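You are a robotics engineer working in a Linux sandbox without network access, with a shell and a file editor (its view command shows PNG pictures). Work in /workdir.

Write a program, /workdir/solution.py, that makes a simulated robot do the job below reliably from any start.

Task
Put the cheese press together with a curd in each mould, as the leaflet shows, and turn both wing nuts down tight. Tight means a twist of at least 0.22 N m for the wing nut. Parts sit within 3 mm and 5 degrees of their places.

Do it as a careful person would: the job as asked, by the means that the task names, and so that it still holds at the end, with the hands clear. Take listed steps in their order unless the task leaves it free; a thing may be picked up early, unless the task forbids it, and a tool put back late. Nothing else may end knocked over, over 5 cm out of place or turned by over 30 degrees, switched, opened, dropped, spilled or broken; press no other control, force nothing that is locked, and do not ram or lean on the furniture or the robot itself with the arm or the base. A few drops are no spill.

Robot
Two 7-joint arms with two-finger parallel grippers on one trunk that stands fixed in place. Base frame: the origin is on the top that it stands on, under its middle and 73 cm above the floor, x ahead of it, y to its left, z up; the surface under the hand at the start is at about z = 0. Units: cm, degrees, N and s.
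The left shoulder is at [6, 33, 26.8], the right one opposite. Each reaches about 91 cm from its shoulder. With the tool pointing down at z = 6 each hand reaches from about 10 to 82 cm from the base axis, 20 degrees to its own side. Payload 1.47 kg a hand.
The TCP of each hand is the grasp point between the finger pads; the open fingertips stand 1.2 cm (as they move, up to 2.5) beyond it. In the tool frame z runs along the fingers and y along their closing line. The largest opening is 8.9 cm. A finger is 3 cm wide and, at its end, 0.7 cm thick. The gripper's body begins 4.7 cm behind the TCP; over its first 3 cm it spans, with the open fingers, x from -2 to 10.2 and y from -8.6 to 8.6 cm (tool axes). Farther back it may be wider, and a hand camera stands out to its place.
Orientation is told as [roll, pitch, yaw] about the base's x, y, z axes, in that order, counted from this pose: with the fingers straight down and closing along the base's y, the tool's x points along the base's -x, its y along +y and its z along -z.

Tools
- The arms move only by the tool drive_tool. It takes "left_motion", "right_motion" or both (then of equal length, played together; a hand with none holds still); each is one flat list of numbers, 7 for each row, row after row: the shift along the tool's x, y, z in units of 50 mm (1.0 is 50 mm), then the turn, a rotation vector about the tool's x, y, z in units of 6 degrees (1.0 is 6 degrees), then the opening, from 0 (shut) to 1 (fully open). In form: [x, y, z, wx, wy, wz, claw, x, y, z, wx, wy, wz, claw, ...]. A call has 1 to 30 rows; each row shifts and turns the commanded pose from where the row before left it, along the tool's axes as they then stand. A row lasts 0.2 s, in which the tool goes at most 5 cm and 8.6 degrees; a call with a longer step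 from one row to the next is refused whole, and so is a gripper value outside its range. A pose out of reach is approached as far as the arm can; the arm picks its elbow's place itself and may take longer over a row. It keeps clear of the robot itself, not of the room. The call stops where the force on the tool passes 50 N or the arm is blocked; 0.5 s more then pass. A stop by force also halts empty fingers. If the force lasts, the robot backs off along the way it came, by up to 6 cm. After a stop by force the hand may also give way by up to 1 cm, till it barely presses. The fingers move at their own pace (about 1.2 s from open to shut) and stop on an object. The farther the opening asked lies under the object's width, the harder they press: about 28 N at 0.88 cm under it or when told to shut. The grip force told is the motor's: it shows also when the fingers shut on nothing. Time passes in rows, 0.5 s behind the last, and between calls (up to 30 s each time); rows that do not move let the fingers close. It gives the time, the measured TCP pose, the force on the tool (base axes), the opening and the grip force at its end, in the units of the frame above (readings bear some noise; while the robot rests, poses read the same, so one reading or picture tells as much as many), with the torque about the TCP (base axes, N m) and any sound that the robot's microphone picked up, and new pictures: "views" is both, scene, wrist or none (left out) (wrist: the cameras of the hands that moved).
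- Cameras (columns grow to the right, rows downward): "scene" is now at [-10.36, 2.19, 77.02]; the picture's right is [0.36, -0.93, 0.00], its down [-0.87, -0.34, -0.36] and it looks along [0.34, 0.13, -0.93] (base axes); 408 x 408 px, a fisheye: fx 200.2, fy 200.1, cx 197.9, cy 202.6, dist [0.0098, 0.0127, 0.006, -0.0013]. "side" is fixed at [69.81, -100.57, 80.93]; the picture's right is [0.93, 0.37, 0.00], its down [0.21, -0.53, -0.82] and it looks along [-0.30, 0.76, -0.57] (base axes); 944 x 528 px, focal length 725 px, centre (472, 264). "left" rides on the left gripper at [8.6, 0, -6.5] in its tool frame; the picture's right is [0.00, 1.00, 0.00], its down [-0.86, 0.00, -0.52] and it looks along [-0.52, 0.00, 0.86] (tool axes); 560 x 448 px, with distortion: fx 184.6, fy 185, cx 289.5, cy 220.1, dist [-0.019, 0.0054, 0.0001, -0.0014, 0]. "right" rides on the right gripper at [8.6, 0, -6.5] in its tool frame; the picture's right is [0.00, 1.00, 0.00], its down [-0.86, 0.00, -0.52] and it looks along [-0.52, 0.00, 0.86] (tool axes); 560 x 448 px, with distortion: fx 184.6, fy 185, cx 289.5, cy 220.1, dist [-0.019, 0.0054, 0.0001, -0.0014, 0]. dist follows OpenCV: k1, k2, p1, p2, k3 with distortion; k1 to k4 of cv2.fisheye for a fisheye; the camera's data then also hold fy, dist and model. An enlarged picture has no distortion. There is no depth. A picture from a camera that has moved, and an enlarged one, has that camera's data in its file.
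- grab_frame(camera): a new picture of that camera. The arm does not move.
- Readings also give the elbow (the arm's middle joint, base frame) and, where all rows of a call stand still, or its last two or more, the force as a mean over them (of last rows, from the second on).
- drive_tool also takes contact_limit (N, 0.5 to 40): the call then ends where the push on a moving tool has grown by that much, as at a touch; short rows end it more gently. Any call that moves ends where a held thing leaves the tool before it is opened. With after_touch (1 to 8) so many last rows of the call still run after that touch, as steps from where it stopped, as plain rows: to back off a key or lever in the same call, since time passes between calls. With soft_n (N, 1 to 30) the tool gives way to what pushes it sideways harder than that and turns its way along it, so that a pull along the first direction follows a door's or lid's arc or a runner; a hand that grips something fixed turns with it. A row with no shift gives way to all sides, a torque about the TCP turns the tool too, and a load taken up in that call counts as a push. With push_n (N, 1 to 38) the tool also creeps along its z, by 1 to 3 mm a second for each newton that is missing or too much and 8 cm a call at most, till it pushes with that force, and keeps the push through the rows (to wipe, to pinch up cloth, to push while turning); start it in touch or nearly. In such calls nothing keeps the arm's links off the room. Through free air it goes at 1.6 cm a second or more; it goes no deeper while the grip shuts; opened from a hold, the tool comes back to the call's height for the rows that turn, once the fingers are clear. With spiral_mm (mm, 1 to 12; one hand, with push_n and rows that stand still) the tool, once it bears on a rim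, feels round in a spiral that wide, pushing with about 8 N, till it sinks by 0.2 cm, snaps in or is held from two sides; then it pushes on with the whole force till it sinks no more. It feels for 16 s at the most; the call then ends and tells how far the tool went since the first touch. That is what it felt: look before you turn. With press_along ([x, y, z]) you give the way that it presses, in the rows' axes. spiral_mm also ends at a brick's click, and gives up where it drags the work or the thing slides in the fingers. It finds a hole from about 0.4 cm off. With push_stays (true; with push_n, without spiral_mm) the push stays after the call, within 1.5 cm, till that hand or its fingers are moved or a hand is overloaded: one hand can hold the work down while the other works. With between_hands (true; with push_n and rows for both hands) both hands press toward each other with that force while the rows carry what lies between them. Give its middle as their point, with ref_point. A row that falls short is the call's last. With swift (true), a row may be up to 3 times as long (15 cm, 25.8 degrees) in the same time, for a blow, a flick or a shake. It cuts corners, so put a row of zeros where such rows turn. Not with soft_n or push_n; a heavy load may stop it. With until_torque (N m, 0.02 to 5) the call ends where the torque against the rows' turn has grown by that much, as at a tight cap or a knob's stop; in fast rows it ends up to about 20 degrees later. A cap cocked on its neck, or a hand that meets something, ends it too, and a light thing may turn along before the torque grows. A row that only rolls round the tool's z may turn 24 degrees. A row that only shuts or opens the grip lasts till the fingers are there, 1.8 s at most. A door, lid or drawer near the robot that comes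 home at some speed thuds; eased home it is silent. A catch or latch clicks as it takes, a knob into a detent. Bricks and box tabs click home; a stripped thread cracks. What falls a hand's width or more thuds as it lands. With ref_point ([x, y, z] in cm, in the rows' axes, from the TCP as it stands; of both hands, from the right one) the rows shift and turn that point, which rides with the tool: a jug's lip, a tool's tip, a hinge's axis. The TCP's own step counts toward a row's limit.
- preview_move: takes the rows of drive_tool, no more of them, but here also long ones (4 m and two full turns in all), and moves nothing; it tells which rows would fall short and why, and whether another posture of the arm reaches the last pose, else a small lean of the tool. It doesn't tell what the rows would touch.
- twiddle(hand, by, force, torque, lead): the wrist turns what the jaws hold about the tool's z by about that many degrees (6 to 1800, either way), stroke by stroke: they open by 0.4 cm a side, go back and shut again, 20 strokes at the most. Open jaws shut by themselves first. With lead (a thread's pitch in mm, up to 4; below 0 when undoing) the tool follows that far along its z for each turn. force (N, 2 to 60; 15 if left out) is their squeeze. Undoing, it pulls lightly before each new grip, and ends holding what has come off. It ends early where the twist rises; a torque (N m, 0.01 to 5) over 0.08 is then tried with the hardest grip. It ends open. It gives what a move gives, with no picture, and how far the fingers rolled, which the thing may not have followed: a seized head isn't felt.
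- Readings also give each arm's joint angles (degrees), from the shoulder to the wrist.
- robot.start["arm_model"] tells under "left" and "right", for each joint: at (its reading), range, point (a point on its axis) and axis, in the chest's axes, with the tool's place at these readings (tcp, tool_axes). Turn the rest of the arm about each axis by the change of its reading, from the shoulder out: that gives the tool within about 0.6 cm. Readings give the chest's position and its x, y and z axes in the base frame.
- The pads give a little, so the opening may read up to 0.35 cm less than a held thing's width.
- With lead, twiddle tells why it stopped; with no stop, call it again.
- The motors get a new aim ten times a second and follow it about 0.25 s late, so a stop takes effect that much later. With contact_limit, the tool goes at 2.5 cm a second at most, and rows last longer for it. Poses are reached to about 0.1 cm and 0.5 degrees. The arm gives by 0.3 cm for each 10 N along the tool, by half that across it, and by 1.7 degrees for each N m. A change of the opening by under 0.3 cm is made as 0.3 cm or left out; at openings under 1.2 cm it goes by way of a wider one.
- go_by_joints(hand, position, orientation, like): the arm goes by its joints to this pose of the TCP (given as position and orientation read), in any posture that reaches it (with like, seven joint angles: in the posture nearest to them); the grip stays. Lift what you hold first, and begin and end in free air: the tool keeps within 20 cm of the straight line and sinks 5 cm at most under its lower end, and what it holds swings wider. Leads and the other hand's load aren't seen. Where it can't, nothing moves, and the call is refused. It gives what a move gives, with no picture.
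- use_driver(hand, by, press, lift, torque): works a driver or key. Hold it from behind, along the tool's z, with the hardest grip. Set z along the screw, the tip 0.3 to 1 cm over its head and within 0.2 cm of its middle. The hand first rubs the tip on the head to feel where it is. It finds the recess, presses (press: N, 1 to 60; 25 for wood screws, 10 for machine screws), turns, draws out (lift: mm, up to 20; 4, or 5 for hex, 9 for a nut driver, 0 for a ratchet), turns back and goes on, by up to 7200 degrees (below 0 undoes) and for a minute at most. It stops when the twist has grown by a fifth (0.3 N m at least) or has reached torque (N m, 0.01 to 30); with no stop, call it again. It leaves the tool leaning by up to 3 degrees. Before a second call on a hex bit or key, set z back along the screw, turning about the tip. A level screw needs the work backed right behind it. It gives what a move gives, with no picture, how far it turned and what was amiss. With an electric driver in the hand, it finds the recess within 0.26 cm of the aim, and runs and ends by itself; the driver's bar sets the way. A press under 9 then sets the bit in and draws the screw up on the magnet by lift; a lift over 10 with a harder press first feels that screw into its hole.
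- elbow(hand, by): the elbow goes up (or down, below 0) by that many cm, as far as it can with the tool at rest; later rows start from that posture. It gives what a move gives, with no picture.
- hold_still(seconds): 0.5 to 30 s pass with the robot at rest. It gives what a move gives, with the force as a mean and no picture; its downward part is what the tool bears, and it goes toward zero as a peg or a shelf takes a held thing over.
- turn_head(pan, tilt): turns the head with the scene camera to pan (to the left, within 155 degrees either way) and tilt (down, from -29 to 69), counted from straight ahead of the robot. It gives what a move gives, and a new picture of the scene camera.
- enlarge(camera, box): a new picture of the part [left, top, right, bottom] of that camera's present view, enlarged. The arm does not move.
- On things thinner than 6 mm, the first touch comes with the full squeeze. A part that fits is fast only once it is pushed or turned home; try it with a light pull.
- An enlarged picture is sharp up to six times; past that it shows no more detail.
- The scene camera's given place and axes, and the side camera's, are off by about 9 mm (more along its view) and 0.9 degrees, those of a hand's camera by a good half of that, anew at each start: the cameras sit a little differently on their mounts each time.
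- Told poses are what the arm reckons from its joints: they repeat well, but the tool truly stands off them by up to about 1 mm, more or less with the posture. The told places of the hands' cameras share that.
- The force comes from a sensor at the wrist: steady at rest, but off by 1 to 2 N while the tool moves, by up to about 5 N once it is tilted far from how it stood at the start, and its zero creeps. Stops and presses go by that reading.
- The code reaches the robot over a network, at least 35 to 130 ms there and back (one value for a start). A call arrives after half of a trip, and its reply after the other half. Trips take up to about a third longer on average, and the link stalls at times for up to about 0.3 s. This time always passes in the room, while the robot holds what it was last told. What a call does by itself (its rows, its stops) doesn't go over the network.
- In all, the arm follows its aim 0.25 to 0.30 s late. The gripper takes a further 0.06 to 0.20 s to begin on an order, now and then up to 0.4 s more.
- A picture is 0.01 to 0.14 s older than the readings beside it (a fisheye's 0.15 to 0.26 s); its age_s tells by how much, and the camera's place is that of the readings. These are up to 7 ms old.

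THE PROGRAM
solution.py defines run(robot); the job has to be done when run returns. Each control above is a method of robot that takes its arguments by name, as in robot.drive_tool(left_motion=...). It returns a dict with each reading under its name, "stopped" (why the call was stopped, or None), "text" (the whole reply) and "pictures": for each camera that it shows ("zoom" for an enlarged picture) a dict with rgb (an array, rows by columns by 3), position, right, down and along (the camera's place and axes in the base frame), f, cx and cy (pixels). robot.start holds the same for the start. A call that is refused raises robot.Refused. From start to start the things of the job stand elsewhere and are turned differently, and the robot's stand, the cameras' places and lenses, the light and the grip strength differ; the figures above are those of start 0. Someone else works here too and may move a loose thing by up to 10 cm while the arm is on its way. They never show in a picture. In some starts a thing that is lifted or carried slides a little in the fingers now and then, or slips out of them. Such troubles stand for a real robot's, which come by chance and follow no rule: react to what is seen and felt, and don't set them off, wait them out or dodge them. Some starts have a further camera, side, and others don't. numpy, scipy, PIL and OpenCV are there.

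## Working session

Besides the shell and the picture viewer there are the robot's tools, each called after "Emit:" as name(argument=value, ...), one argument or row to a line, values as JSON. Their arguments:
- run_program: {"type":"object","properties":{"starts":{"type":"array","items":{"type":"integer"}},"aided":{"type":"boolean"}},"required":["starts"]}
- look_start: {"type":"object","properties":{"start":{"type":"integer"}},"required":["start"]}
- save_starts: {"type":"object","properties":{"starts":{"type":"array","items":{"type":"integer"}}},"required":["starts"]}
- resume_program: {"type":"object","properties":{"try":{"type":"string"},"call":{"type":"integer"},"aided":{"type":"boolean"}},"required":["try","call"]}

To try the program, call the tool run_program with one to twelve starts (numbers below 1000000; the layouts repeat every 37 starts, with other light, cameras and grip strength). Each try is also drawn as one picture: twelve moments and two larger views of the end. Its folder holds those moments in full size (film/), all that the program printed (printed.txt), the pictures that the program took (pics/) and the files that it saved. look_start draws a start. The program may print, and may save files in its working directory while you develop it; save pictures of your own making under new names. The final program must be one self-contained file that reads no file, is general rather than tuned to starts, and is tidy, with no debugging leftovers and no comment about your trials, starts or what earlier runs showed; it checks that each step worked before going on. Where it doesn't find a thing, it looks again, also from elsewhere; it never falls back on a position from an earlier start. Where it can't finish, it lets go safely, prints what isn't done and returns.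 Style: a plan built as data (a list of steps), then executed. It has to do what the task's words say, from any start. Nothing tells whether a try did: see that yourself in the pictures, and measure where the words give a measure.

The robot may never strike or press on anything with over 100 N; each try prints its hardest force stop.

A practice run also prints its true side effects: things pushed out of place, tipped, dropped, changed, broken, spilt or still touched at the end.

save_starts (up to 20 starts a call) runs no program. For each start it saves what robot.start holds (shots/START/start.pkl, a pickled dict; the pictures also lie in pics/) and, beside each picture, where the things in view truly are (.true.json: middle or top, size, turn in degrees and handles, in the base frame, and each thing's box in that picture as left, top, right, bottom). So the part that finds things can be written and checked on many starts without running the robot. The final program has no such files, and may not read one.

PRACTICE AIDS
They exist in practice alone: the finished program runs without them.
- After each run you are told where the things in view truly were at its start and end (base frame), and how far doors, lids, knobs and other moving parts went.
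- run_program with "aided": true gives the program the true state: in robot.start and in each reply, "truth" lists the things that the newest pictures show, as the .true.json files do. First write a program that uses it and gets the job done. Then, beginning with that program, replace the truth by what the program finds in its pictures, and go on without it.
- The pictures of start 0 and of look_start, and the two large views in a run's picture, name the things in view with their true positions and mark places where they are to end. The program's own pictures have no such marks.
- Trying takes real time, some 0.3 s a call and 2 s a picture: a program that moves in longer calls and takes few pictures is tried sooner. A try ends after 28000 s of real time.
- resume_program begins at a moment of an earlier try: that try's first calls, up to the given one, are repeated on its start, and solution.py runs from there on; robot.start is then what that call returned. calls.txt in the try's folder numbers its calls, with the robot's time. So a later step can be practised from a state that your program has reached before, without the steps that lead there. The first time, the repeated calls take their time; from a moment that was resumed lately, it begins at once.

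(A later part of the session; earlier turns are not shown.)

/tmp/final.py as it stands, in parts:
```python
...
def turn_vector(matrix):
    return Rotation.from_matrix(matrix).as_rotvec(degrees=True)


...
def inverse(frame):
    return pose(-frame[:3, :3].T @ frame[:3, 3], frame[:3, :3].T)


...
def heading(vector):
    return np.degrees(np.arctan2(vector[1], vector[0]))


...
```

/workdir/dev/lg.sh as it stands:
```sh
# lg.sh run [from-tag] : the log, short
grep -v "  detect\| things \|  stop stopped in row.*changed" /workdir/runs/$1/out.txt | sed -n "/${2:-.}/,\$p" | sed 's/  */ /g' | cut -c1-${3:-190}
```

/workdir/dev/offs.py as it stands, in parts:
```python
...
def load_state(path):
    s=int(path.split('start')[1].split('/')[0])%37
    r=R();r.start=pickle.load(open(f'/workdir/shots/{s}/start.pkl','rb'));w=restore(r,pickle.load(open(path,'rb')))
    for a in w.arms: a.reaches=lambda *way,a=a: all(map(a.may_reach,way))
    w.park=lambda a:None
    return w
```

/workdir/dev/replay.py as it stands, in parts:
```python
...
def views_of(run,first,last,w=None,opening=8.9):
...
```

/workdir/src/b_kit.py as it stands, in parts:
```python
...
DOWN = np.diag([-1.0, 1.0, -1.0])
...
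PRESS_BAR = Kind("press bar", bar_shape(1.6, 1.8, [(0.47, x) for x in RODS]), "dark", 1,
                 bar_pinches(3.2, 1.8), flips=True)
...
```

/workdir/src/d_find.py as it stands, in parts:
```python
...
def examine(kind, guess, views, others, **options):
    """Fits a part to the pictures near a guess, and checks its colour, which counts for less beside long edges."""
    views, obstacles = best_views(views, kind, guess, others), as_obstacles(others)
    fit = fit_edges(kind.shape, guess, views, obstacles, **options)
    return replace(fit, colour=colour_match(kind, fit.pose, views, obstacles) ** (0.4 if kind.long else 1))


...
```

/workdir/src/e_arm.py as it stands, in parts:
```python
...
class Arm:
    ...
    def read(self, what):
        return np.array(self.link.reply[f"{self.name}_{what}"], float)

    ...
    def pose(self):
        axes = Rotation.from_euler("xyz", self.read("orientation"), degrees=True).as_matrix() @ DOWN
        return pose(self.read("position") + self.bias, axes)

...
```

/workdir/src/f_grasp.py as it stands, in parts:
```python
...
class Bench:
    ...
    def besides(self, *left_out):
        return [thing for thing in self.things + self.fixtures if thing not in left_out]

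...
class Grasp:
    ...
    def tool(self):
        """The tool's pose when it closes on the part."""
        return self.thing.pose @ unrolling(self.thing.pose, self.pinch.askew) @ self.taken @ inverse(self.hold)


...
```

View /tmp/m.jpg

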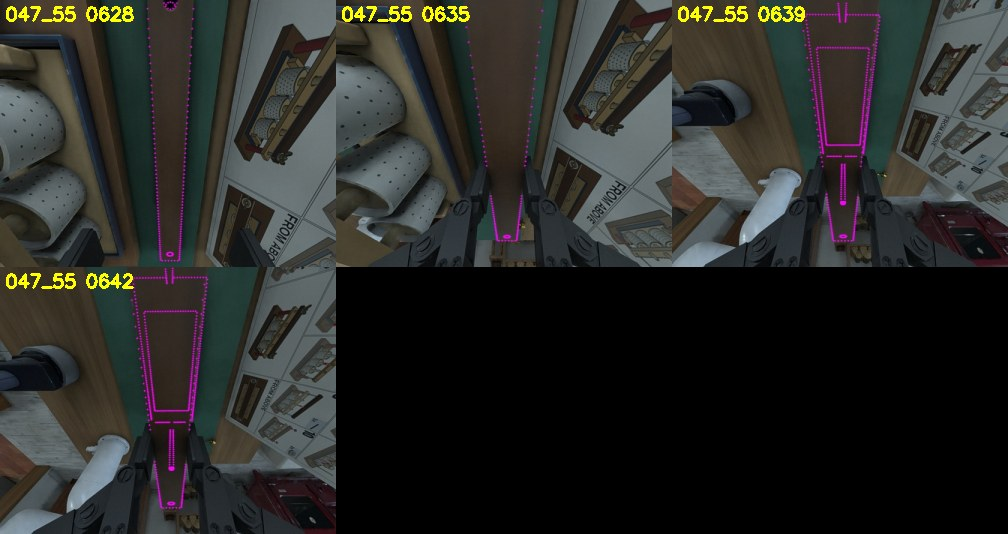

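```bash
cd /workdir && ls runs/047_start55/ | head -30; ls runs/047_start55/ | grep -i "063[0-9]\|064[0-9]"; ls runs/047_start55/pics | sed -n '1,3p'; cat dev/hooks.py; cat dev/replay.py | head -60; cat dev/offs.py
```

```text
calls.txt
film
film.png
out.txt
ov_0100.jpg
ov_0105.jpg
ov_0132.jpg
ov_0136.jpg
ov_0143.jpg
ov_0147.jpg
ov_0154.jpg
ov_0162.jpg
ov_0168.jpg
ov_0172.jpg
ov_0179.jpg
ov_0183.jpg
ov_0190.jpg
ov_0198.jpg
ov_0204.jpg
ov_0208.jpg
ov_0215.jpg
ov_0219.jpg
ov_0226.jpg
ov_0231.jpg
ov_0253.jpg
ov_0260.jpg
ov_0264.jpg
ov_0268.jpg
ov_0274.jpg
ov_0288.jpg
ov_0635.jpg
ov_0639.jpg
ov_0642.jpg
000_left.json
000_left.png
000_right.json


# ---- dev hooks
import pickle, time, traceback, os
np.set_printoptions(precision=2,suppress=True,linewidth=250)
_F=None;_T0=time.time();_W=None;_N=[0]
def note(*a):
    global _F
    if _F is None:_F=open('out.txt','w')
    c=_W.link.reply['clock'] if _W else 0
    print(f'{c:6.1f} #{_N[0]}',*[f'{x:.2f}' if isinstance(x,(float,np.floating)) else x for x in a],file=_F,flush=True)
def DEBUG(kind,rated,g): note('  detect',kind.name,' '.join(f'({f.trust:.2f} n{f.count} {f.pose[:3,3].round().astype(int)} {lean(f.pose):.0f})' for f in sorted(rated,key=lambda f:-f.trust)[:4]))
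REC=[];_S={};DELTA=False
def SHOW(view,kind,fr,tag=''):
    mid=carry(fr,kind.shape.middle);ax=turn(Z*heading(view.tool[:3,0]));T=_TRUTH.get('now',[])
    if T:
        arm=_W.arms[view.side<0];REC.append(dict(call=_N[0],kind=kind.name,tag=tag,pose=fr,mid=mid,tool=view.tool,aim=arm.aim,side=view.side,truth=[{k:t[k] for k in('name','centre','yaw','tilt')} for t in T],corr=arm.correction))
    im=_S.get(id(view))
    if im is None or im[0] is not view: _S.clear();im=_S[id(view)]=(view,view.rgb[...,::-1].copy(),_N[0])
    sh=kind.shape;P=carry(fr,sh.outline(carry(inverse(fr),view.eye)));ok=view.open_to(P,[(sh,fr,-.03)])
    for u in view.project(P[ok])[0]: cv2.circle(im[1],tuple(np.round(u*16).astype(int).tolist()),14,(255,0,255),-1,cv2.LINE_AA,4)
    cv2.imwrite(f'ov_{im[2]:04d}.jpg',im[1])
_TRUTH={}
def truth_of(w,thing):
    T=[t for t in _TRUTH.get('now',[]) if np.linalg.norm(np.array(t['centre'])-thing.middle)<1.5 and t['name'].split()[-1][:4] in thing.kind.name+' round']
    note('  truth',thing.middle,[(t['name'],t['centre'],t['foot_top_z'],t['tilt'],t['yaw']) for t in T])
class Counted:
    def __init__(s,r): s._r=r;s.start=r.start;s.Refused=r.Refused
    def __getattr__(s,k):
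        f=getattr(s._r,k)
        def g(**kw):
            _N[0]+=1;r=f(**kw)
            if k=='enlarge': _SIDES[_N[0]]=kw['camera']
            if k=='enlarge' and _W and DELTA:
                a=[a for a in _W.arms if a.name==kw['camera']][0];note('  delta',differences(np.array([pose(a.aim[:3,3]),pose(a.pose[:3,3])]))[0,:3],turn_vector(a.pose[:3,:3]@a.aim[:3,:3].T))
            if r.get('truth'): _TRUTH['now']=r['truth']['things'] if isinstance(r['truth'],dict) else r['truth']
            if k=='preview_move' and 'fall short' in r['text']: note('  preview',r['text'][:150].replace('\n',' '))
            elif k not in('preview_move','enlarge') and r.get('stopped'): note('  stop',r['stopped'][:70])
            return r
        return g
KINDS={k.name:k for k in(BASE,*PARTS)}
def dump(w,tag):
    b=w.bench
    if not w.built: return
    pickle.dump(dict(call=_N[0],sides=_SIDES,tag=tag,key=KEY(w.link.reply),mat=b.mat.pose,things=[(t.kind.name,t.pose,t.placed) for t in b.things],built={k:b.things.index(t) for k,t in w.built.items()},
        arms=[dict(correction=a.correction,bias=a.bias,aim=a.aim,claw=a.claw,lens={**a.lens,'rgb':np.zeros(a.lens['rgb'].shape[:2]+(0,),np.uint8)}) for a in w.arms]),open(f'state_{tag}.pkl','wb'))
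    note('=====',tag)
    if REC: pickle.dump(REC,open('rec.pkl','wb'))
def KEY(r): return np.r_[r['left_joint angles'],r['right_joint angles'],r['left_position'],r['right_position'],r['clock']/10]
def find_state(robot):
    import glob
    if robot.start['clock']<1: return None
    best=min(((np.abs(d['key']-KEY(robot.start)).max(),i,d) for i,f in enumerate(sorted(glob.glob('/workdir/runs/*/state_*.pkl'))[::-1][:400]) for d in [pickle.load(open(f,'rb'))] if 'key' in d),key=lambda e:e[:2])
    note('resume',best[0],best[2]['tag']);return best[2]
def restore(robot,d):
    robot.start=dict(robot.start);robot.start['pictures']={n:a['lens'] for n,a in zip(('left','right'),d['arms'])}
    robot.start['pictures']={n:{**p,'rgb':np.zeros(p['rgb'].shape[:2]+(3,),np.uint8)} for n,p in robot.start['pictures'].items()};w=_Worker(robot,PLAN);w.bench=Bench(d['mat']);w.bench.things=[Thing(KINDS[n],p,pl) for n,p,pl in d['things']];w.built={k:w.bench.things[i] for k,i in d['built'].items()}
    w.built[PLAN[0].name]=w.built['base']
    for a,x in zip(w.arms,d['arms']): a.__dict__.update(x)
    _N[0]=d['call'];return w

_SIDES={};_Worker=Worker;_run=run
def begin(robot):
    global _W
    robot=Counted(robot);d=find_state(robot)
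    _W=restore(robot,d) if d else _Worker(robot,PLAN)
    return _W
exec(open('/workdir/dev/offs.py').read())
import json,resource
def rss(): return resource.getrusage(resource.RUSAGE_SELF).ru_maxrss//1024
@functools.cache
def sides(run): return max((pickle.load(open(f,'rb')).get('sides',{}) for f in glob.glob(f'/workdir/runs/{run}/state_*.pkl')),key=len)
def views_of(run,first,last,w=None,opening=8.9):
    V=[]
    files=sorted(glob.glob(f'/workdir/runs/{run}/pics/*_zoom.json'),key=lambda f:int(f.split('/')[-1].split('_')[0]))
    for (k,cam),f in zip(sorted(sides(run).items()),files):
        if first<=k<=last:
            f=f[:-5]
            c=json.load(open(f+'.json'));c['rgb']=cv2.imread(f+'.png')[...,::-1].copy();side=1 if cam=='left' else -1
            v=View(c,w.arms[side<0].correction if w else np.eye(4),side);v.hand=[(hand_model(opening)[0],v.tool,.12)];v.call=k;V.append(v)
    return V
def survey_of(run):
    w=load_state(f'/workdir/runs/{run}/state_00.pkl');return w,[v for v in views_of(run,0,_N[0],w) if v.focal>250 and not (v.call<10 and int(run[:3])>43)]
def feats(view):
    rgb=cv2.GaussianBlur(view.rgb,(0,0),0.8).astype(np.float32);green=is_green(rgb)
    mat=np.median(rgb[green],axis=0) if green.mean()>0.01 else rgb.mean()*np.array([0.5,0.72,0.6])
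    logs=np.log((rgb+4)/(mat+4));return np.stack([logs[...,0]-logs[...,1],logs[...,2]-logs[...,1],logs[...,1]],-1)
import sys,glob;sys.path.insert(0,'/workdir/dev')
exec(compile(open('/workdir/solution.py').read(),'solution.py','exec'))
def note(*a): print(*[f'{x:.2f}' if isinstance(x,(float,np.floating)) else x for x in a])
class R: pass
def load_state(path):
    s=int(path.split('start')[1].split('/')[0])%37
    r=R();r.start=pickle.load(open(f'/workdir/shots/{s}/start.pkl','rb'));w=restore(r,pickle.load(open(path,'rb')))
    for a in w.arms: a.reaches=lambda *way,a=a: all(map(a.may_reach,way))
    w.park=lambda a:None
    return w
```

```bash
cd /workdir && cat src/c_fit.py src/d_find.py
```

```text
# ---------------------------------------------------------------- pictures

TONE_SCALE = 1000


class View:
    """An undistorted picture, its camera, and the things known to stand in the way."""

    def __init__(self, picture, correction, side):
        left, _, right = np.linalg.svd(np.array([picture[k] for k in ("right", "down", "along")]).T)
        self.told = pose(picture["position"], left @ right)
        self.rgb, self.side = picture["rgb"], side
        self.focal, self.centre = picture["f"], np.array([picture["cx"], picture["cy"]]) - 0.5
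        self.tone = np.uint16(TONE_SCALE * cv2.GaussianBlur(np.sqrt(np.float32(self.rgb) + 8), (0, 0), 0.7))
        self.tool, self.hand, self.shares = self.told @ inverse(CAMERA), [], None
        self.correct(correction)

    def correct(self, correction):
        self.frame = self.told @ correction
        self.eye = self.frame[:3, 3]

    def project(self, points):
        local = (points - self.eye) @ self.frame[:3, :3]
        depth = np.maximum(local[..., 2], 1e-3)
        return local[..., :2] / depth[..., None] * self.focal + self.centre, depth

    def inside(self, pixels, margin=2):
        return ((pixels >= margin) & (pixels <= np.array(self.rgb.shape[1::-1]) - 1 - margin)).all(-1)

    def open_to(self, points, obstacles):
        """Which points are in the picture and hidden by none of the (shape, pose, growth) obstacles."""
        free = self.inside(self.project(points)[0])
        for shape, frame, grow in [*self.hand, *obstacles]:
            to_middle = carry(frame, shape.middle) - self.eye
            rays = unit(points - self.eye)
            near = free & (np.linalg.norm(np.cross(rays, to_middle), axis=1) < shape.reach + 0.5)
            if near.any():
                back = inverse(frame)
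                free[near] = ~shape.hides(carry(back, points[near]), carry(back, self.eye), grow)
        return free

    def edges_across(self, pixels, normals, reach):
        """The three strongest edges within reach pixels of each point: offsets and strengths."""
        step = max(0.7, reach / 14)
        offsets = np.arange(-np.ceil(reach / step) - 2, np.ceil(reach / step) + 3) * step
        line = pixels[:, None] + offsets[:, None] * normals[:, None]
        along = (normals[:, ::-1] * [1, -1])[:, None] * max(1.2, step)
        profile = sum(1.0 * cv2.remap(self.tone, np.float32(line + k * along), None, cv2.INTER_LINEAR,
                                      borderMode=cv2.BORDER_REPLICATE) for k in (-1, 0, 1)) / (3 * TONE_SCALE)
        slope = np.linalg.norm(profile[:, 2:] - profile[:, :-2], axis=2)
        before, peak, after = slope[:, :-2], slope[:, 1:-1], slope[:, 2:]
        strength = np.where((peak > before) & (peak >= after), peak, 0)
        place = offsets[2:-2] + step * (after - before) / np.maximum(2 * (2 * peak - before - after), 1e-6)
        best = np.argsort(-strength, axis=1)[:, :3]
        return np.take_along_axis(place, best, 1), np.take_along_axis(strength, best, 1)


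def match_edges(shape, frame, views, obstacles, reach):
    """For each visible edge point: it, the direction across its edge, the size of a pixel there, its say
    (less where edges crowd in the picture), and the distances to the picture's edges nearby with their strengths."""
    found = []
    for view in views:
        points = carry(frame, shape.outline(carry(inverse(frame), view.eye)))
        seen = view.open_to(points, [(shape, frame, -0.03), *obstacles])
        if seen.sum() < 4:
            continue
        points, tangents = points[seen], shape.tangents[seen] @ frame[:3, :3].T
        pixels, depth = view.project(points)
        normals = unit(view.project(points + 0.01 * tangents)[0] - pixels)[:, ::-1] * [1, -1]
        size = depth / view.focal
        across = np.c_[normals, -((pixels - view.centre) * normals).sum(1) / view.focal] @ view.frame[:3, :3].T
        offsets, strengths = view.edges_across(pixels, normals, max(2.5, reach / np.median(size)))
        apart = cdist(pixels, pixels, "sqeuclidean") * (size[:, None] / (0.4 * shape.step)) ** 2
        say = 1.1 / np.exp(-0.5 * np.minimum(apart, 30, dtype=np.float32)).sum(1)
        found.append((points, across, size, say, offsets * size[:, None], strengths))
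    return [np.concatenate(column) for column in zip(*found)]


@dataclass
class Fit:
    pose: np.ndarray
    support: float          # the share of the visible edges that were found
    count: int              # the number of visible edge points
    colour: float = 1.0     # the share of the visible surface that has the right colour

    @property
    def trust(self):
        return self.support * self.colour * min(1, self.count / 30)

    @property
    def close_trust(self):
        """The same from close by, where the hand's shadow dulls the colours."""
        return self.support * self.colour ** 0.4 * min(1, self.count / 20)


def fit_edges(shape, frame, views, obstacles=(), play=(2, 2, 2, 20, 20, 20), axes=np.eye(3), pivot=None, reach=0.6):
    """Moves a shape until its edges lie on those of the pictures.

    play is how far it is expected to shift (cm) and turn (degrees) along and about axes through its point pivot.
    """
    start, basis, pivot = frame, np.kron(np.eye(2), axes), shape.middle if pivot is None else pivot
    stiffness = basis @ np.diag(1 / np.r_[play[:3], np.radians(play[3:])] ** 2) @ basis.T
    support, count = 0.0, 0
    for width in [w for w in (2, 1.2, 0.8, 0.6, 0.4, 0.3) if w <= reach] + [0.2, 0.12]:
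        matches = match_edges(shape, frame, views, obstacles, width)
        if not matches:
            return Fit(start, 0.0, 0)
        points, across, size, say, offsets, strengths = matches
        middle = carry(frame, pivot)
        slopes = np.c_[across, np.cross(points - middle, across)]
        gone = np.r_[middle - carry(start, pivot), np.radians(turn_vector(frame[:3, :3] @ start[:3, :3].T))]
        trust = strengths ** 2 / (strengths ** 2 + 0.35 ** 2)
        step = np.zeros(6)
        for spread in np.linspace(0.6, 0.3, 6) * width:
            misses = offsets - (slopes @ step)[:, None]
            weights = trust * np.sqrt(strengths) * np.exp(-0.5 * (misses / np.hypot(spread, 0.5 * size)[:, None]) ** 2)
            weights = weights * (say / (weights.sum(1) + 0.3) / (0.06 ** 2 + (1.5 * size) ** 2))[:, None]
            step = np.linalg.solve(slopes.T * weights.sum(1) @ slopes + stiffness,
                                   slopes.T @ (weights * offsets).sum(1) - stiffness @ gone)
        frame = pose(middle + step[:3], turn(np.degrees(step[3:]))) @ pose(-middle) @ frame
        close = np.abs(offsets - (slopes @ step)[:, None]) < np.hypot(0.05, 0.8 * size)[:, None]
        support, count = np.average((trust * close).max(1), weights=say), round(say.sum())
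    return Fit(frame, support, count)


def find_fingers(view):
    """Where in its own frame a hand's camera sees the middle between the open fingers, or None."""
    view.hand = []
    shifts = itertools.product(np.arange(-1.4, 1.5, 0.7), np.arange(-1.2, 1.3, 0.6), (-1.3, 0, 1.3))
    fits = [fit_edges(FINGER_ENDS, view.tool @ pose(shift), [view], play=(1, 1, 1, 0.5, 0.5, 0.5)) for shift in shifts]
    fit = max(fits, key=lambda fit: fit.support)
    note("fingers", differences(np.array([view.tool, fit.pose]))[0], fit.support, fit.count)  # dev
    return carry(inverse(view.frame) @ fit.pose, FINGER_ENDS.middle) if fit.support > 0.8 else None


def calibrate(views, fingers):
    """How a hand's camera truly sits, from where it sees the fingers and from the features its pictures share."""
    def mount(values):
        if fingers is None:
            return pose(values[:3], turn(values[3:]))
        return pose(carry(inverse(CAMERA), FINGER_ENDS.middle), turn(values[3:])) @ pose(-fingers)

    sift, matcher = cv2.SIFT_create(900, contrastThreshold=0.008, enable_precise_upscale=True), cv2.BFMatcher()
    features = []
    for view in views:
        keys, descriptors = sift.detectAndCompute(cv2.cvtColor(view.rgb, cv2.COLOR_RGB2GRAY), None)
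        rays = np.c_[(np.array([key.pt for key in keys]) - view.centre) / view.focal, np.ones(len(keys))]
        above_hand = rays[:, 1] < 0.16
        features.append((unit(rays[above_hand]), descriptors[above_hand]))
    pairs = [(i, j, features[i][0][best.queryIdx], features[j][0][best.trainIdx])
             for i, j in itertools.combinations(range(len(views)), 2)
             for best, second in matcher.knnMatch(features[i][1], features[j][1], k=2)
             if best.distance < 0.75 * second.distance]
    if len(pairs) < 40:
        return mount(np.zeros(6))
    first, second, first_rays, second_rays = map(np.array, zip(*pairs))
    told = np.array([view.told for view in views])

    def misses(values, kept, spread):
        frames = told @ mount(values)
        baseline = frames[second, :3, 3] - frames[first, :3, 3]
        ray_a = np.einsum("nij,nj->ni", frames[first, :3, :3], first_rays)
        ray_b = np.einsum("nij,nj->ni", frames[second, :3, :3], second_rays)
        plane_a, plane_b = np.cross(baseline, ray_a), np.cross(baseline, ray_b)
        pixels = (plane_a * ray_b).sum(1) / np.sqrt((plane_a ** 2 + plane_b ** 2).sum(1)) * views[0].focal
        return np.r_[pixels[kept] / spread, values / 0.6]

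    values, everything = np.zeros(6), np.ones(len(pairs), bool)
    for limit in (10, 4, 2, 1.2):
        kept = np.abs(misses(values, everything, 1)[:-6]) < limit
        values = least_squares(misses, values, args=(kept, limit / 4), loss="cauchy").x
    return mount(values)


# ---------------------------------------------------------------- finding things

# Colours as seen beside the mat's green: log red/green, log blue/green and log brightness, with their spreads.
COLOURS = {"green": ((0, 0, 0), (0.08, 0.06, 0.4)),
           "table": ((0.58, -0.16, 0.14), (0.05, 0.07, 0.22)),
           "brown": ((0.63, -0.15, 0.13), (0.05, 0.07, 0.22)),
           "dark": ((0.58, -0.06, -0.3), (0.08, 0.07, 0.3)),
           "pale": ((0.49, -0.14, 0.58), (0.05, 0.06, 0.33)),
           "cream": ((0.36, 0.04, 0.75), (0.05, 0.05, 0.35)),
           "grey": ((0.33, 0.14, 0.6), (0.05, 0.05, 0.5)),
           "blue": ((0.1, 0.35, 0), (0.14, 0.11, 0.6)),
           "red": ((1.15, 0.03, -0.4), (0.27, 0.15, 0.5)),
           "brass": ((0.58, -0.7, 0.1), (0.13, 0.27, 0.7))}


@dataclass(eq=False)
class Thing:
    kind: Kind
    pose: np.ndarray
    placed: bool = False

    @property
    def middle(self):
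        return carry(self.pose, self.kind.shape.middle)

    def distance(self, points):
        return self.kind.shape.distance(carry(inverse(self.pose), points))


def as_obstacles(things):
    return [(thing.kind.shape, thing.pose, 0.08) for thing in things]


def is_green(rgb):
    red, green, blue = np.moveaxis(rgb.astype(np.float32), -1, 0)
    return (green > 1.18 * red + 2) & (green > 1.02 * blue)


def colour_shares(view):
    """For each colour, how surely (0 to 255) each pixel has it; and under "edge", how surely an edge runs there."""
    if view.shares is None:
        rgb = cv2.GaussianBlur(view.rgb, (0, 0), 0.8).astype(np.float32)
        green = is_green(rgb)
        mat = np.median(rgb[green], axis=0) if green.mean() > 0.01 else rgb.mean() * np.array([0.5, 0.72, 0.6])
        logs = np.log((rgb + 4) / (mat + 4))
        features = np.stack([logs[..., 0] - logs[..., 1], logs[..., 2] - logs[..., 1], logs[..., 1]], -1)
        odds = {name: (1 + (((features - np.float32(mean)) / np.float32(spread)) ** 2).sum(-1) / 4) ** -3.5
                for name, (mean, spread) in COLOURS.items()}
        best = np.max(list(odds.values()), axis=0) + 1e-3
        view.shares = {name: np.uint8(255.9 * odds[name] / best) for name in odds}
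        slope = sum(cv2.Sobel(view.tone, cv2.CV_32F, *way, scale=1 / TONE_SCALE) ** 2
                    for way in ((1, 0), (0, 1))).sum(-1)
        view.shares["edge"] = np.uint8(255.9 * cv2.GaussianBlur(slope / (slope + 25), (0, 0), 1.0))
    return view.shares


def find_mat(views):
    """The pose of the mat, roughly, or None if the pictures do not show all of it."""
    grid = np.stack(np.meshgrid(np.arange(0, 85, 0.5), np.arange(-100, 100, 0.5), MAT_TOP, indexing="ij"), -1)[:, :, 0]
    green = np.any([is_green(cv2.remap(cv2.GaussianBlur(view.rgb, (0, 0), 1), np.float32(view.project(grid)[0]),
                                       None, cv2.INTER_LINEAR)) for view in views], axis=0)
    green = ndimage.binary_opening(green)
    labels, count = ndimage.label(ndimage.binary_dilation(green, iterations=8))
    if count == 0:
        return None
    green &= labels == 1 + np.argmax(ndimage.sum(green, labels, range(1, count + 1)))
    middle, sides, angle = cv2.minAreaRect(np.float32(grid[green][:, :2]))
    if np.abs(np.sort(sides)[::-1] / 2 - MAT_HALF).max() > 3:
        return None
    return pose((*middle, 0), turn(Z * ((angle + 90 * (sides[1] > sides[0])) % 180)))


def floor_under(mat, points):
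    return MAT_TOP * (np.abs(carry(inverse(mat.pose), points)[..., :2]) < MAT_HALF).all(-1)


class Hull:
    """A box of space that tells, for each colour, how well all pictures agree on that colour at each place."""

    CELL = 0.4

    def __init__(self, views, low, high, colours, things=()):
        self.low = np.asarray(low, float)
        axes = [np.arange(a, b, self.CELL, dtype=np.float32) for a, b in zip(low, high)]
        self.places = np.stack(np.meshgrid(*axes, indexing="ij"), -1)
        flat = self.places.reshape(len(axes[0]), -1, 3)
        colours = {*colours, "edge"}
        sums = {colour: np.zeros(flat.shape[:2], np.float32) for colour in colours}
        counts = np.full(flat.shape[:2], 0.7, np.float32)
        for view in views:
            pixels = np.array([np.float32(view.project(row)[0]) for row in flat])
            clear = np.ones(view.rgb.shape[:2], np.float32)
            for shape, frame, _ in [*view.hand, *as_obstacles(things)]:
                for solid in shape.solids:
                    outline = np.clip(view.project(carry(frame, solid.corners))[0], -3000, 3000)
                    cv2.fillConvexPoly(clear, cv2.convexHull(np.int32(outline)), 0.15 * (frame is not view.tool))
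            counts += cv2.remap(clear, pixels, None, cv2.INTER_NEAREST)
            for colour in colours:
                evidence = clear * np.log1p(np.float32(colour_shares(view)[colour]) / 32) / np.log(9)
                sums[colour] += cv2.remap(np.float32(evidence), pixels, None, cv2.INTER_LINEAR)
        self.volumes = {colour: np.pad((sums.pop(colour) / counts).reshape(self.places.shape[:3])[1:-1, 1:-1, :-1] ** 2,
                                       ((1, 1), (1, 1), (0, 1))) for colour in colours}
        for thing in things:
            self.carve(thing)

    def cells(self, points):
        return tuple(np.clip(np.rint((points[..., k] - self.low[k]) / self.CELL).astype(int), 0, size - 1)
                     for k, size in enumerate(self.places.shape[:3]))

    def carve(self, thing, colours=None):
        """Forgets what a thing accounts for."""
        corners = carry(thing.pose, thing.kind.shape.corners)
        low, high = self.cells(corners.min(0) - 0.6), self.cells(corners.max(0) + 0.6)
        region = tuple(slice(a, b + 1) for a, b in zip(low, high))
        taken = thing.distance(self.places[region]) < 0.5
        for colour in self.volumes.keys() - {"edge"} if colours is None else colours:
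            self.volumes[colour][region][taken] = 0

    def guesses(self, kind, mat, random):
        """Poses in which a part would fill its colour well: bred from many ways for it to stand or lie."""
        volume, shape = self.volumes[kind.colour], kind.shape
        inner, outer, rim = (points - shape.middle for points in shape.probes)
        edges = self.volumes["edge"] * ndimage.maximum_filter(volume, 3)
        radii = np.sqrt((inner ** 2).sum(1).mean() - (inner ** 2).mean(0)) + 0.3

        def spread(points, places, axes):
            return places[:, None] + points @ axes.transpose(0, 2, 1)

        def settle(places, axes, share):
            low = spread(rim, places, axes)
            height = (low[..., 2] - floor_under(mat, low)).min(1)
            return places - np.outer(height * ((random.random(len(places)) < share) | (height < 0)), Z)

        def merit(places, axes):
            return (volume[self.cells(spread(inner, places, axes))].mean(1)
                    - 0.8 * volume[self.cells(spread(outer, places, axes))].mean(1)
                    + 2 * edges[self.cells(spread(rim, places, axes))].mean(1))

        count = 5000
        contrast = np.maximum(volume - ndimage.uniform_filter(volume, (25, 25, 1)), 0)
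        weights = (contrast ** 3 * ndimage.maximum_filter(edges, 5)).ravel().astype(float) + 1e-15
        seeds = self.places.reshape(-1, 3)[random.choice(len(weights), count, p=weights / weights.sum())]
        axes = (turn(np.outer(random.uniform(0, 360, count), Z))
                @ turn(np.outer(random.choice([0, 0, 0, 0, 20, -20, 90, 90, 110, 180], count), X)))
        places = settle(seeds - np.einsum("nij,nj->ni", axes, random.choice(inner, count)), axes, 0.7)
        merits = np.concatenate(list(map(merit, np.split(places, 5), np.split(axes, 5))))
        for step in (1.5, 1.2, 1.0, 0.8, 0.6, 0.5, 0.4, 0.3, 0.25, 0.2):
            order = np.argsort(-merits)
            niches = np.c_[np.floor(places[order] / 4), np.rint(axes[order, :, 2])]
            best = order[np.sort(np.unique(niches, axis=0, return_index=True)[1])[:round(10 + 40 * step)]]
            parents = np.repeat(best, 30)
            sway = random.normal(0, step, (len(parents), 3)) * (random.random((len(parents), 3)) < 0.4)
            new_axes = axes[parents] @ turn(np.degrees(sway / radii))
            shifts = random.normal(0, step, (len(parents), 3)) * [0.7, 0.7, 0.4]
            new_places = settle(places[parents] + shifts, new_axes, 0.5)
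            places, axes = np.r_[places[best], new_places], np.r_[axes[best], new_axes]
            merits = np.r_[merits[best], merit(new_places, new_axes)]
        chosen = []
        for k in np.argsort(-merits)[:400]:
            new = all(np.linalg.norm(places[k] - places[j]) > 2 or axes[k, :, 2] @ axes[j, :, 2] < 0.85 for j in chosen)
            if new and merits[k] > max(0.06, 0.6 * merits.max()):
                chosen.append(k)
        return [pose(places[k], axes[k]) @ pose(-shape.middle) for k in chosen[:6]]


def colour_match(kind, frame, views, obstacles):
    """The share of a part's visible surface that has its colour, if it stands so."""
    points, shares = carry(frame, kind.shape.probes[0]), [[0.5]]
    for view in views:
        columns, rows = np.rint(view.project(points[view.open_to(points, obstacles)])[0]).astype(int).T
        shares.append(np.sqrt((colour_shares(view)[kind.colour][rows, columns] + 0.3) / 255.3))
    return float(np.concatenate(shares).mean())


def turned_over(kind):
    return pose(kind.shape.middle) @ spin(X * 180) @ pose(-kind.shape.middle)


def height_above_floor(kind, frame, mat):
    rim = carry(frame, np.r_[kind.shape.corners, kind.shape.probes[2]])
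    return (rim[:, 2] - floor_under(mat, rim)).min()


def tidy(kind, frame, mat):
    """A measured pose made exact: right way up if the part has no top, upright and resting if it nearly is."""
    middle = kind.shape.middle
    if kind.flips and lean(frame) > 90:
        frame = frame @ turned_over(kind)
    if lean(frame) < 4 and abs(frame[2, 0]) * kind.shape.reach < 0.25:
        frame = pose(carry(frame, middle), turn(swing(frame[:3, 2], Z)) @ frame[:3, :3]) @ pose(-middle)
    height = height_above_floor(kind, frame, mat)
    return pose(-Z * height * (abs(height) < 0.35)) @ frame


def in_sight(views, point):
    """Whether at least two pictures take in a point."""
    return sum(view.inside(view.project(point)[0], 10) for view in views) > 1


def best_views(views, kind, frame, others):
    """The pictures that show a part best, all by one hand: the two arms differ by a millimetre or two."""
    if len(views) < 2:
        return views
    points, obstacles = carry(frame, kind.shape.probes[2]), as_obstacles(others)
    worth = {view: view.open_to(points, obstacles).mean() / np.sum((view.eye - points.mean(0)) ** 2) for view in views}
    ranked = sorted(filter(worth.get, views), key=worth.get, reverse=True)
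    by_hand = [[view for view in ranked if view.side == side][:6] for side in (-1, 1)]
    return max(by_hand, key=lambda group: sum(map(worth.get, group)))


def examine(kind, guess, views, others, **options):
    """Fits a part to the pictures near a guess, and checks its colour, which counts for less beside long edges."""
    views, obstacles = best_views(views, kind, guess, others), as_obstacles(others)
    fit = fit_edges(kind.shape, guess, views, obstacles, **options)
    return replace(fit, colour=colour_match(kind, fit.pose, views, obstacles) ** (0.4 if kind.long else 1))


def best_fit(kind, guesses, views, others, **options):
    """Tries guesses, the likeliest first, until one fits the same pictures well."""
    best, views = None, best_views(views, kind, guesses[0], others)
    for guess in guesses:
        fit = examine(kind, guess, views, others, **options)
        if best is None or fit.close_trust > best.close_trust + 0.05:
            best = fit
        if best.support > (0.82 if kind.long else 0.75) or best.count < 30:
            break
    return best


def slid(kind, frame):
    """A long part's pose shifted along its length: most of its edges would look the same there."""
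    return [frame @ pose(X * way * distance) for distance in np.arange(1, 11) for way in (1, -1) if kind.long]


def could_rest(thing, mat, others):
    """Whether a thing can lie so: not in the table or in another thing, nor high in the air."""
    body = carry(thing.pose, thing.kind.shape.probes[0])
    gaps = np.array([other.distance(body) for other in others])
    height = height_above_floor(thing.kind, thing.pose, mat)
    borne = height < 3 or any(other.kind.colour and gap.min() < 1 for other, gap in zip(others, gaps))
    return height > -1.2 and borne and (gaps < 0).mean(1).max() < 0.1


def detect(kind, count, hull, views, mat, known):
    """Up to count more things of a kind, besides the known ones."""
    random, found = np.random.default_rng(len(known)), []
    for _ in range(count + 3):
        guesses = hull.guesses(kind, mat, random)
        if kind is MOULD:
            guesses += [guess @ turned_over(kind) for guess in guesses if lean(guess) > 60]
        rated = [examine(kind, guess, views, known + found, reach=0.8) for guess in guesses]
        DEBUG(kind, rated, guesses)  # dev
        before = len(found)
        for fit in sorted(rated, key=lambda fit: (0.3 - fit.trust) * fit.count):
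            thing = Thing(kind, tidy(kind, fit.pose, mat))
            if len(found) < count and fit.trust > 0.52 and could_rest(thing, mat, known + found):
                found.append(thing)
                hull.carve(thing)
        if len(found) == count or not guesses:
            break
        if len(found) == before:
            hull.carve(Thing(kind, guesses[0]), [kind.colour])
    return found
```

```bash
cd /workdir && cat > tmp/a55.py <<'EOF'
exec(open('/workdir/dev/replay.py').read())
run='047_start55'
w=load_state(f'/workdir/runs/{run}/state_14.pkl')
V=views_of(run,620,645,w,3.2)
print([ (v.call,v.rgb.shape,round(v.focal)) for v in V])
bar=[t for t in w.bench.things if t.kind is PRESS_BAR][0]
ims=[]
for v in V:
    if v.call in (635,639,642):
        hold=pose((0,0,2.73),DOWN)   # approx
        print(v.call,v.tool[:3,3],heading(v.tool[:3,0]))
        for dx in np.arange(-1.5,1.6,0.3):
            g=v.tool@pose((dx,0,2.73),np.diag([1,-1,-1.]))
            f=examine(PRESS_BAR,g,[v],w.bench.besides(bar),reach=0.4,axes=v.tool[:3,:3],play=(0.2,0.1,0.08,0.7,3,1))
            print('  ',round(dx,1),(inverse(v.tool)@f.pose)[:3,3],turn_vector((inverse(v.tool)@f.pose)[:3,:3]@np.diag([1,-1,-1.])),round(f.support,3),f.count,round(f.colour,2))
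        cv2.imwrite(f'/tmp/p{v.call}.png',v.rgb[...,::-1])
EOF
python3 tmp/a55.py; python3 -c "
import cv2,numpy as np
a=[cv2.imread(f'/tmp/p{k}.png') for k in (635,639)]
a=[np.uint8(255*(x/255)**.6) for x in a]
cv2.imwrite('/tmp/m.jpg',cv2.resize(np.hstack(a),None,fx=1.4,fy=1.4))"
```

```text
[(624, (445, 560, 3), 274), (628, (445, 560, 3), 254), (635, (445, 560, 3), 185), (639, (445, 560, 3), 185), (642, (445, 560, 3), 185)]
635 [42.63 -0.86  9.11] 89.96590542810695
   -1.5 [-1.35  0.    2.83] [-0.    0.85 -0.03] 0.863 75 0.97
   -1.2 [-1.09  0.    2.81] [-0.    0.69 -0.04] 0.866 74 0.97
   -0.9 [-0.82  0.    2.8 ] [ 0.    0.49 -0.06] 0.862 74 0.97
   -0.6 [-0.56  0.    2.78] [ 0.    0.34 -0.06] 0.873 74 0.97
   -0.3 [-0.29  0.    2.76] [-0.    0.14 -0.06] 0.868 74 0.97
   0.0 [-0.03  0.01  2.75] [ 0.   -0.03 -0.07] 0.88 73 0.97
   0.3 [0.24 0.01 2.73] [-0.   -0.25 -0.09] 0.874 71 0.97
   0.6 [0.5  0.01 2.72] [-0.   -0.42 -0.09] 0.881 73 0.96
   0.9 [0.77 0.01 2.71] [-0.   -0.65 -0.11] 0.864 71 0.97
   1.2 [1.05 0.01 2.69] [ 0.   -0.83 -0.11] 0.803 72 0.97
   1.5 [1.34 0.01 2.69] [ 0.01 -1.06 -0.14] 0.747 71 0.97
639 [30.55 -0.88 25.35] 89.91366210132087
   -1.5 [-1.51  0.03  2.72] [0.02 0.39 0.03] 0.817 75 0.99
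   -1.2 [-1.23  0.03  2.7 ] [0.03 0.26 0.03] 0.828 73 0.99
   -0.9 [-0.94  0.03  2.7 ] [ 0.03  0.01 -0.02] 0.824 74 0.99
   -0.6 [-0.58  0.03  2.73] [0.01 0.54 0.05] 0.86 74 0.99
   -0.3 [-0.31  0.03  2.71] [0.01 0.36 0.03] 0.859 74 0.99
   0.0 [-0.03  0.03  2.71] [ 0.01  0.08 -0.02] 0.856 74 0.99
   0.3 [0.23 0.03 2.68] [ 0.01 -0.01  0.01] 0.86 71 0.99
   0.6 [0.52 0.02 2.71] [-0.   -0.45 -0.1 ] 0.768 73 0.99
   0.9 [0.8  0.01 2.75] [-0.02 -0.89 -0.21] 0.856 71 0.99
   1.2 [1.07 0.01 2.73] [-0.02 -1.04 -0.21] 0.783 72 0.99
   1.5 [1.47 0.02 2.72] [ 0.01 -0.   -0.03] 0.699 72 0.99
642 [30.63 -1.69 25.38] 89.48809488185984
   -1.5 [-1.48  0.02  2.75] [0.01 0.33 0.01] 0.748 75 0.99
   -1.2 [-1.2   0.02  2.74] [ 0.01  0.16 -0.02] 0.738 73 0.99
   -0.9 [-0.85  0.02  2.77] [0.   0.63 0.04] 0.791 74 0.99
   -0.6 [-0.57  0.02  2.75] [0.   0.45 0.02] 0.804 74 0.98
   -0.3 [-0.3   0.02  2.74] [ 0.    0.19 -0.02] 0.777 74 0.98
   0.0 [-0.02  0.02  2.73] [ 0.   -0.01 -0.05] 0.787 73 0.98
   0.3 [0.26 0.02 2.74] [-0.01 -0.35 -0.12] 0.753 71 0.98
   0.6 [0.53 0.02 2.71] [-0.   -0.51 -0.12] 0.752 73 0.99
   0.9 [0.81 0.01 2.73] [-0.01 -0.86 -0.21] 0.831 71 0.98
   1.2 [1.08 0.02 2.71] [-0.   -1.03 -0.22] 0.745 73 0.98
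   1.5 [1.47 0.02 2.72] [ 0.01 -0.03 -0.05] 0.717 71 0.99
```

View /tmp/m.jpg

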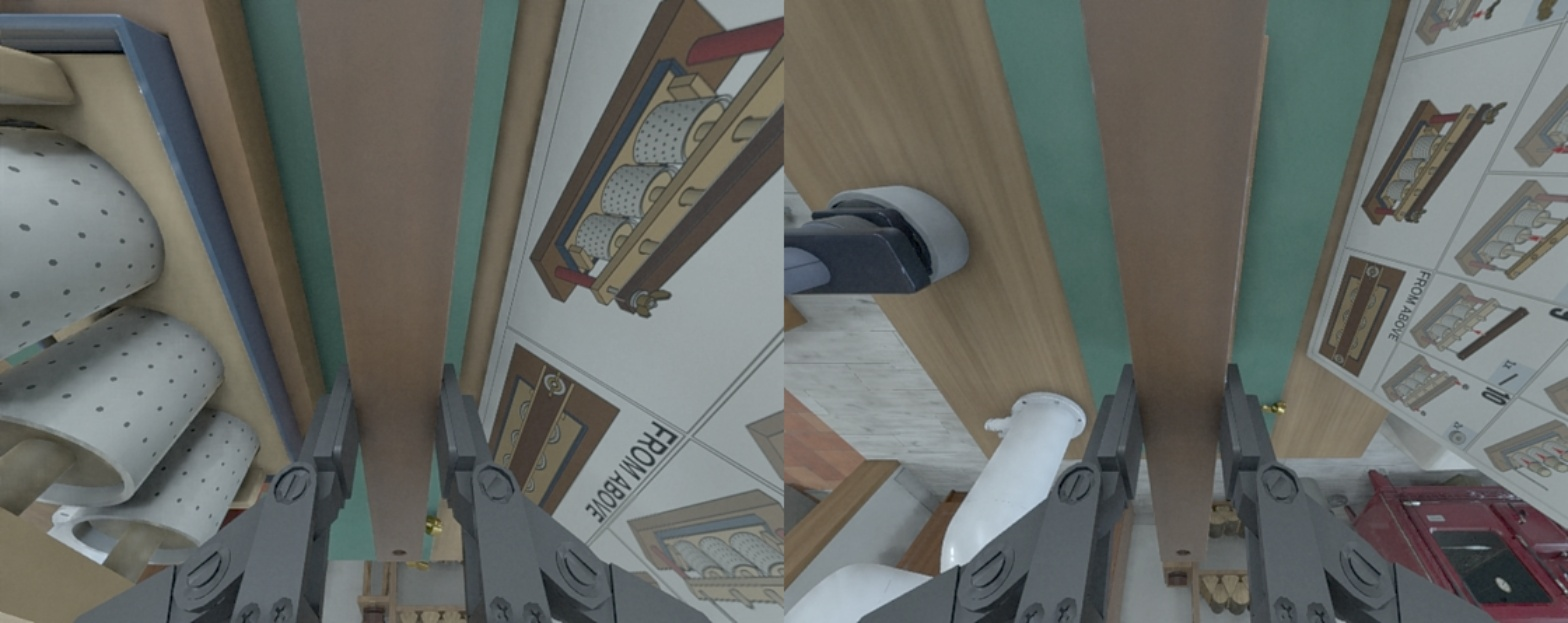

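```bash
cd /workdir && grep -a "caught on" runs/0[34]*/out.txt | cut -c1-150; echo; bash dev/lg.sh 047_start54 "===== 17" 220 | head -30; echo;  bash dev/lg.sh 047_start46 "===== 18" 260 | head -60
```

```text
runs/047_start55/out.txt: 941.2 #651 TROUBLE the press bar has caught on something on its way down 

 789.6 #568 ===== 17
 796.5 #571 grasp right wing nut 5.23 [ 46.07 14.2 3.63 0.08 0.06 -154.44] [ 32.3 12.5 3.63 0. 0. 135. ] [0. 1.14 1.77] 4.08 0.00
 801.5 #575 refit wing nut [ 0.28 -0. 0.03 -0.24 1.35 13.41] 0.92 0.99 72
 808.1 #578 gripped False 2.24 26.7 [-0.1 -0.2 0.5] [ 0.01 -0.01 -0.01]
 811.6 #582 hold [ 0.06 0. -0.01 0.06 -3.71 0.2 ] 0.92 0.99 59 2.24 26.6
 811.6 #582 TROUBLE the right hand has no free way 
 811.6 #582 ===== t582
 813.5 #583 TROUBLE the right hand has no free way 
 813.5 #583 ===== t583
 815.5 #584 TROUBLE the right hand has no free way 
 815.5 #584 ===== t584
 817.4 #585 TROUBLE the right hand has no free way 
 817.4 #585 ===== t585
 819.4 #586 TROUBLE the right hand has no free way 
 819.4 #586 ===== t586
 821.3 #587 TROUBLE the right hand has no free way 
 821.3 #587 ===== t587
 823.3 #588 TROUBLE the right hand has no free way 
 823.3 #588 ===== t588
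 825.3 #589 TROUBLE the right hand has no free way 
 825.3 #589 ===== t589
 827.3 #590 TROUBLE the right hand has no free way 
 827.3 #590 ===== t590
 829.4 #591 TROUBLE the right hand has no free way 
 829.4 #591 ===== t591
 831.4 #592 TROUBLE the right hand has no free way 
 831.4 #592 ===== t592
 833.4 #593 TROUBLE the right hand has no free way 
 833.4 #593 ===== t593
 835.4 #594 TROUBLE the right hand has no free way 

 865.8 #626 ===== 18
 865.8 #627 grasp right wing nut 8.23 [ 47.89 3.94 3.49 1.71 17.03 -12.81] [ 41.09 7.52 4.6 0. 0. 134.48] [0. 0.61 2.74] 3.03 0.00
 872.0 #631 refit wing nut [ 0.12 -0.01 -0.22 -0.66 -4.94 -1.56] 0.92 0.99 74
 879.5 #634 gripped False 1.19 25.5 [0.3 0.2 2.9] [-0.07 -0.09 0.01]
 883.0 #638 hold [ 0.03 0. 0. -0.08 0.03 0.53] 0.95 0.99 35 1.19 26.0
 888.7 #642 hold [ 0.01 -0.01 -0.01 -0.02 -0.12 0.15] 0.95 0.99 35 1.19 25.1
 892.9 #644 lower True -0.01 [-0.8 0.4 2.1] [-0.08 -0.04 0. ]
 912.6 #663 recheck wing nut True 0.88 1.00 167
 912.6 #663 recheck washer True 0.94 0.61 42
 912.6 #663 seat wing nut 2 0.00 0.50 0
 912.6 #663 ===== r663
 912.6 #664 grasp right wing nut 14.15 [ 39.89 6.42 3.48 -0.49 0.38 -134.62] [ 35.36 14.9 3.96 -29.97 -51.98 -44.86] [-2. 0. 1.6] 6.40 0.00
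 918.9 #668 refit wing nut [ 0.02 -0.02 0.03 -0.34 -0.01 0.14] 0.93 0.97 97
 926.4 #671 surface True -0.14 [-0.2 0.2 1.9]
 929.4 #673 gripped False 4.49 27.5 [-0.1 0.6 1.1] [-0.09 -0.02 0.01]
 932.8 #677 hold [-0.01 0.07 -0.02 -0.39 -0.2 0.53] 0.95 0.99 100 4.49 27.0
 932.8 #679 stop stopped in row 10 (right hand): the held thing left the tool; the comm
 937.1 #679 TROUBLE the right hand did not get there: stopped in row 10 (right hand): the held thing left the tool; the commanded pose is now the measured one 
 937.1 #679 ===== t679
 961.3 #698 base [-0.04 0.03 -0.01 0. -0. -0.08] 0.90 468
 961.3 #698 recheck washer True 0.95 0.81 63
 961.3 #698 seat wing nut 2 0.00 0.50 0
1064.0 #777 base [ 0.03 0.03 -0. -0. -0. -0.08] 0.91 1013
1064.0 #777 recheck press bar True 0.79 0.96 697
1064.0 #777 recheck wing nut True 0.84 1.00 356
1064.0 #777 recheck washer True 0.95 0.94 95
1064.0 #777 recheck washer True 0.93 0.80 153
1064.0 #777 seat wing nut 2 0.36 0.26 202
1090.1 #793 seat wing nut 2 0.00 0.50 0
1114.5 #810 seat wing nut 2 0.00 0.50 0
1143.2 #827 seat wing nut 2 0.00 0.50 0
1174.9 #846 seat wing nut 2 0.00 0.50 0
1196.8 #862 seat wing nut 2 0.00 0.50 0
1221.8 #879 seat wing nut 2 0.00 0.50 0
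1221.8 #879 TROUBLE no wing nut is to be seen 
1221.8 #879 ===== t879
1251.1 #897 base [-0.24 0.09 0.05 -0. -0. -0.05] 0.91 482
1251.1 #897 seat wing nut 2 0.36 0.15 60
1351.0 #975 base [ 0.23 -0.08 -0.02 -0. -0. 0.04] 0.90 1008
1351.0 #975 recheck press bar True 0.78 0.96 686
1351.0 #975 recheck wing nut True 0.84 1.00 333
1351.0 #975 recheck washer True 0.94 0.98 100
1351.0 #975 recheck washer True 0.93 0.79 135
1351.0 #975 seat wing nut 2 0.30 0.16 201
1392.2 #995 seat wing nut 2 0.00 0.50 0
1413.9 #1011 seat wing nut 2 0.00 0.50 0
1439.7 #1028 seat wing nut 2 0.00 0.50 0
1470.9 #1048 seat wing nut 2 0.59 0.24 10
1492.8 #1064 seat wing nut 2 0.00 0.50 0
1518.6 #1081 seat wing nut 2 0.00 0.50 0
1518.6 #1081 TROUBLE no wing nut is to be seen 
1518.6 #1081 ===== t1081
1550.9 #1102 base [-0.22 0.09 0.05 -0. -0. -0.02] 0.89 481
1550.9 #1102 seat wing nut 2 0.43 0.16 67
1647.9 #1179 base [ 0.23 -0.1 -0.01 -0. -0. 0.04] 0.90 1046
1647.9 #1179 recheck press bar True 0.79 0.96 706
1647.9 #1179 recheck wing nut True 0.85 0.98 392
1647.9 #1179 recheck washer True 0.97 0.97 102
1647.9 #1179 recheck washer True 0.95 0.81 131
1647.9 #1179 seat wing nut 2 0.27 0.17 229
```

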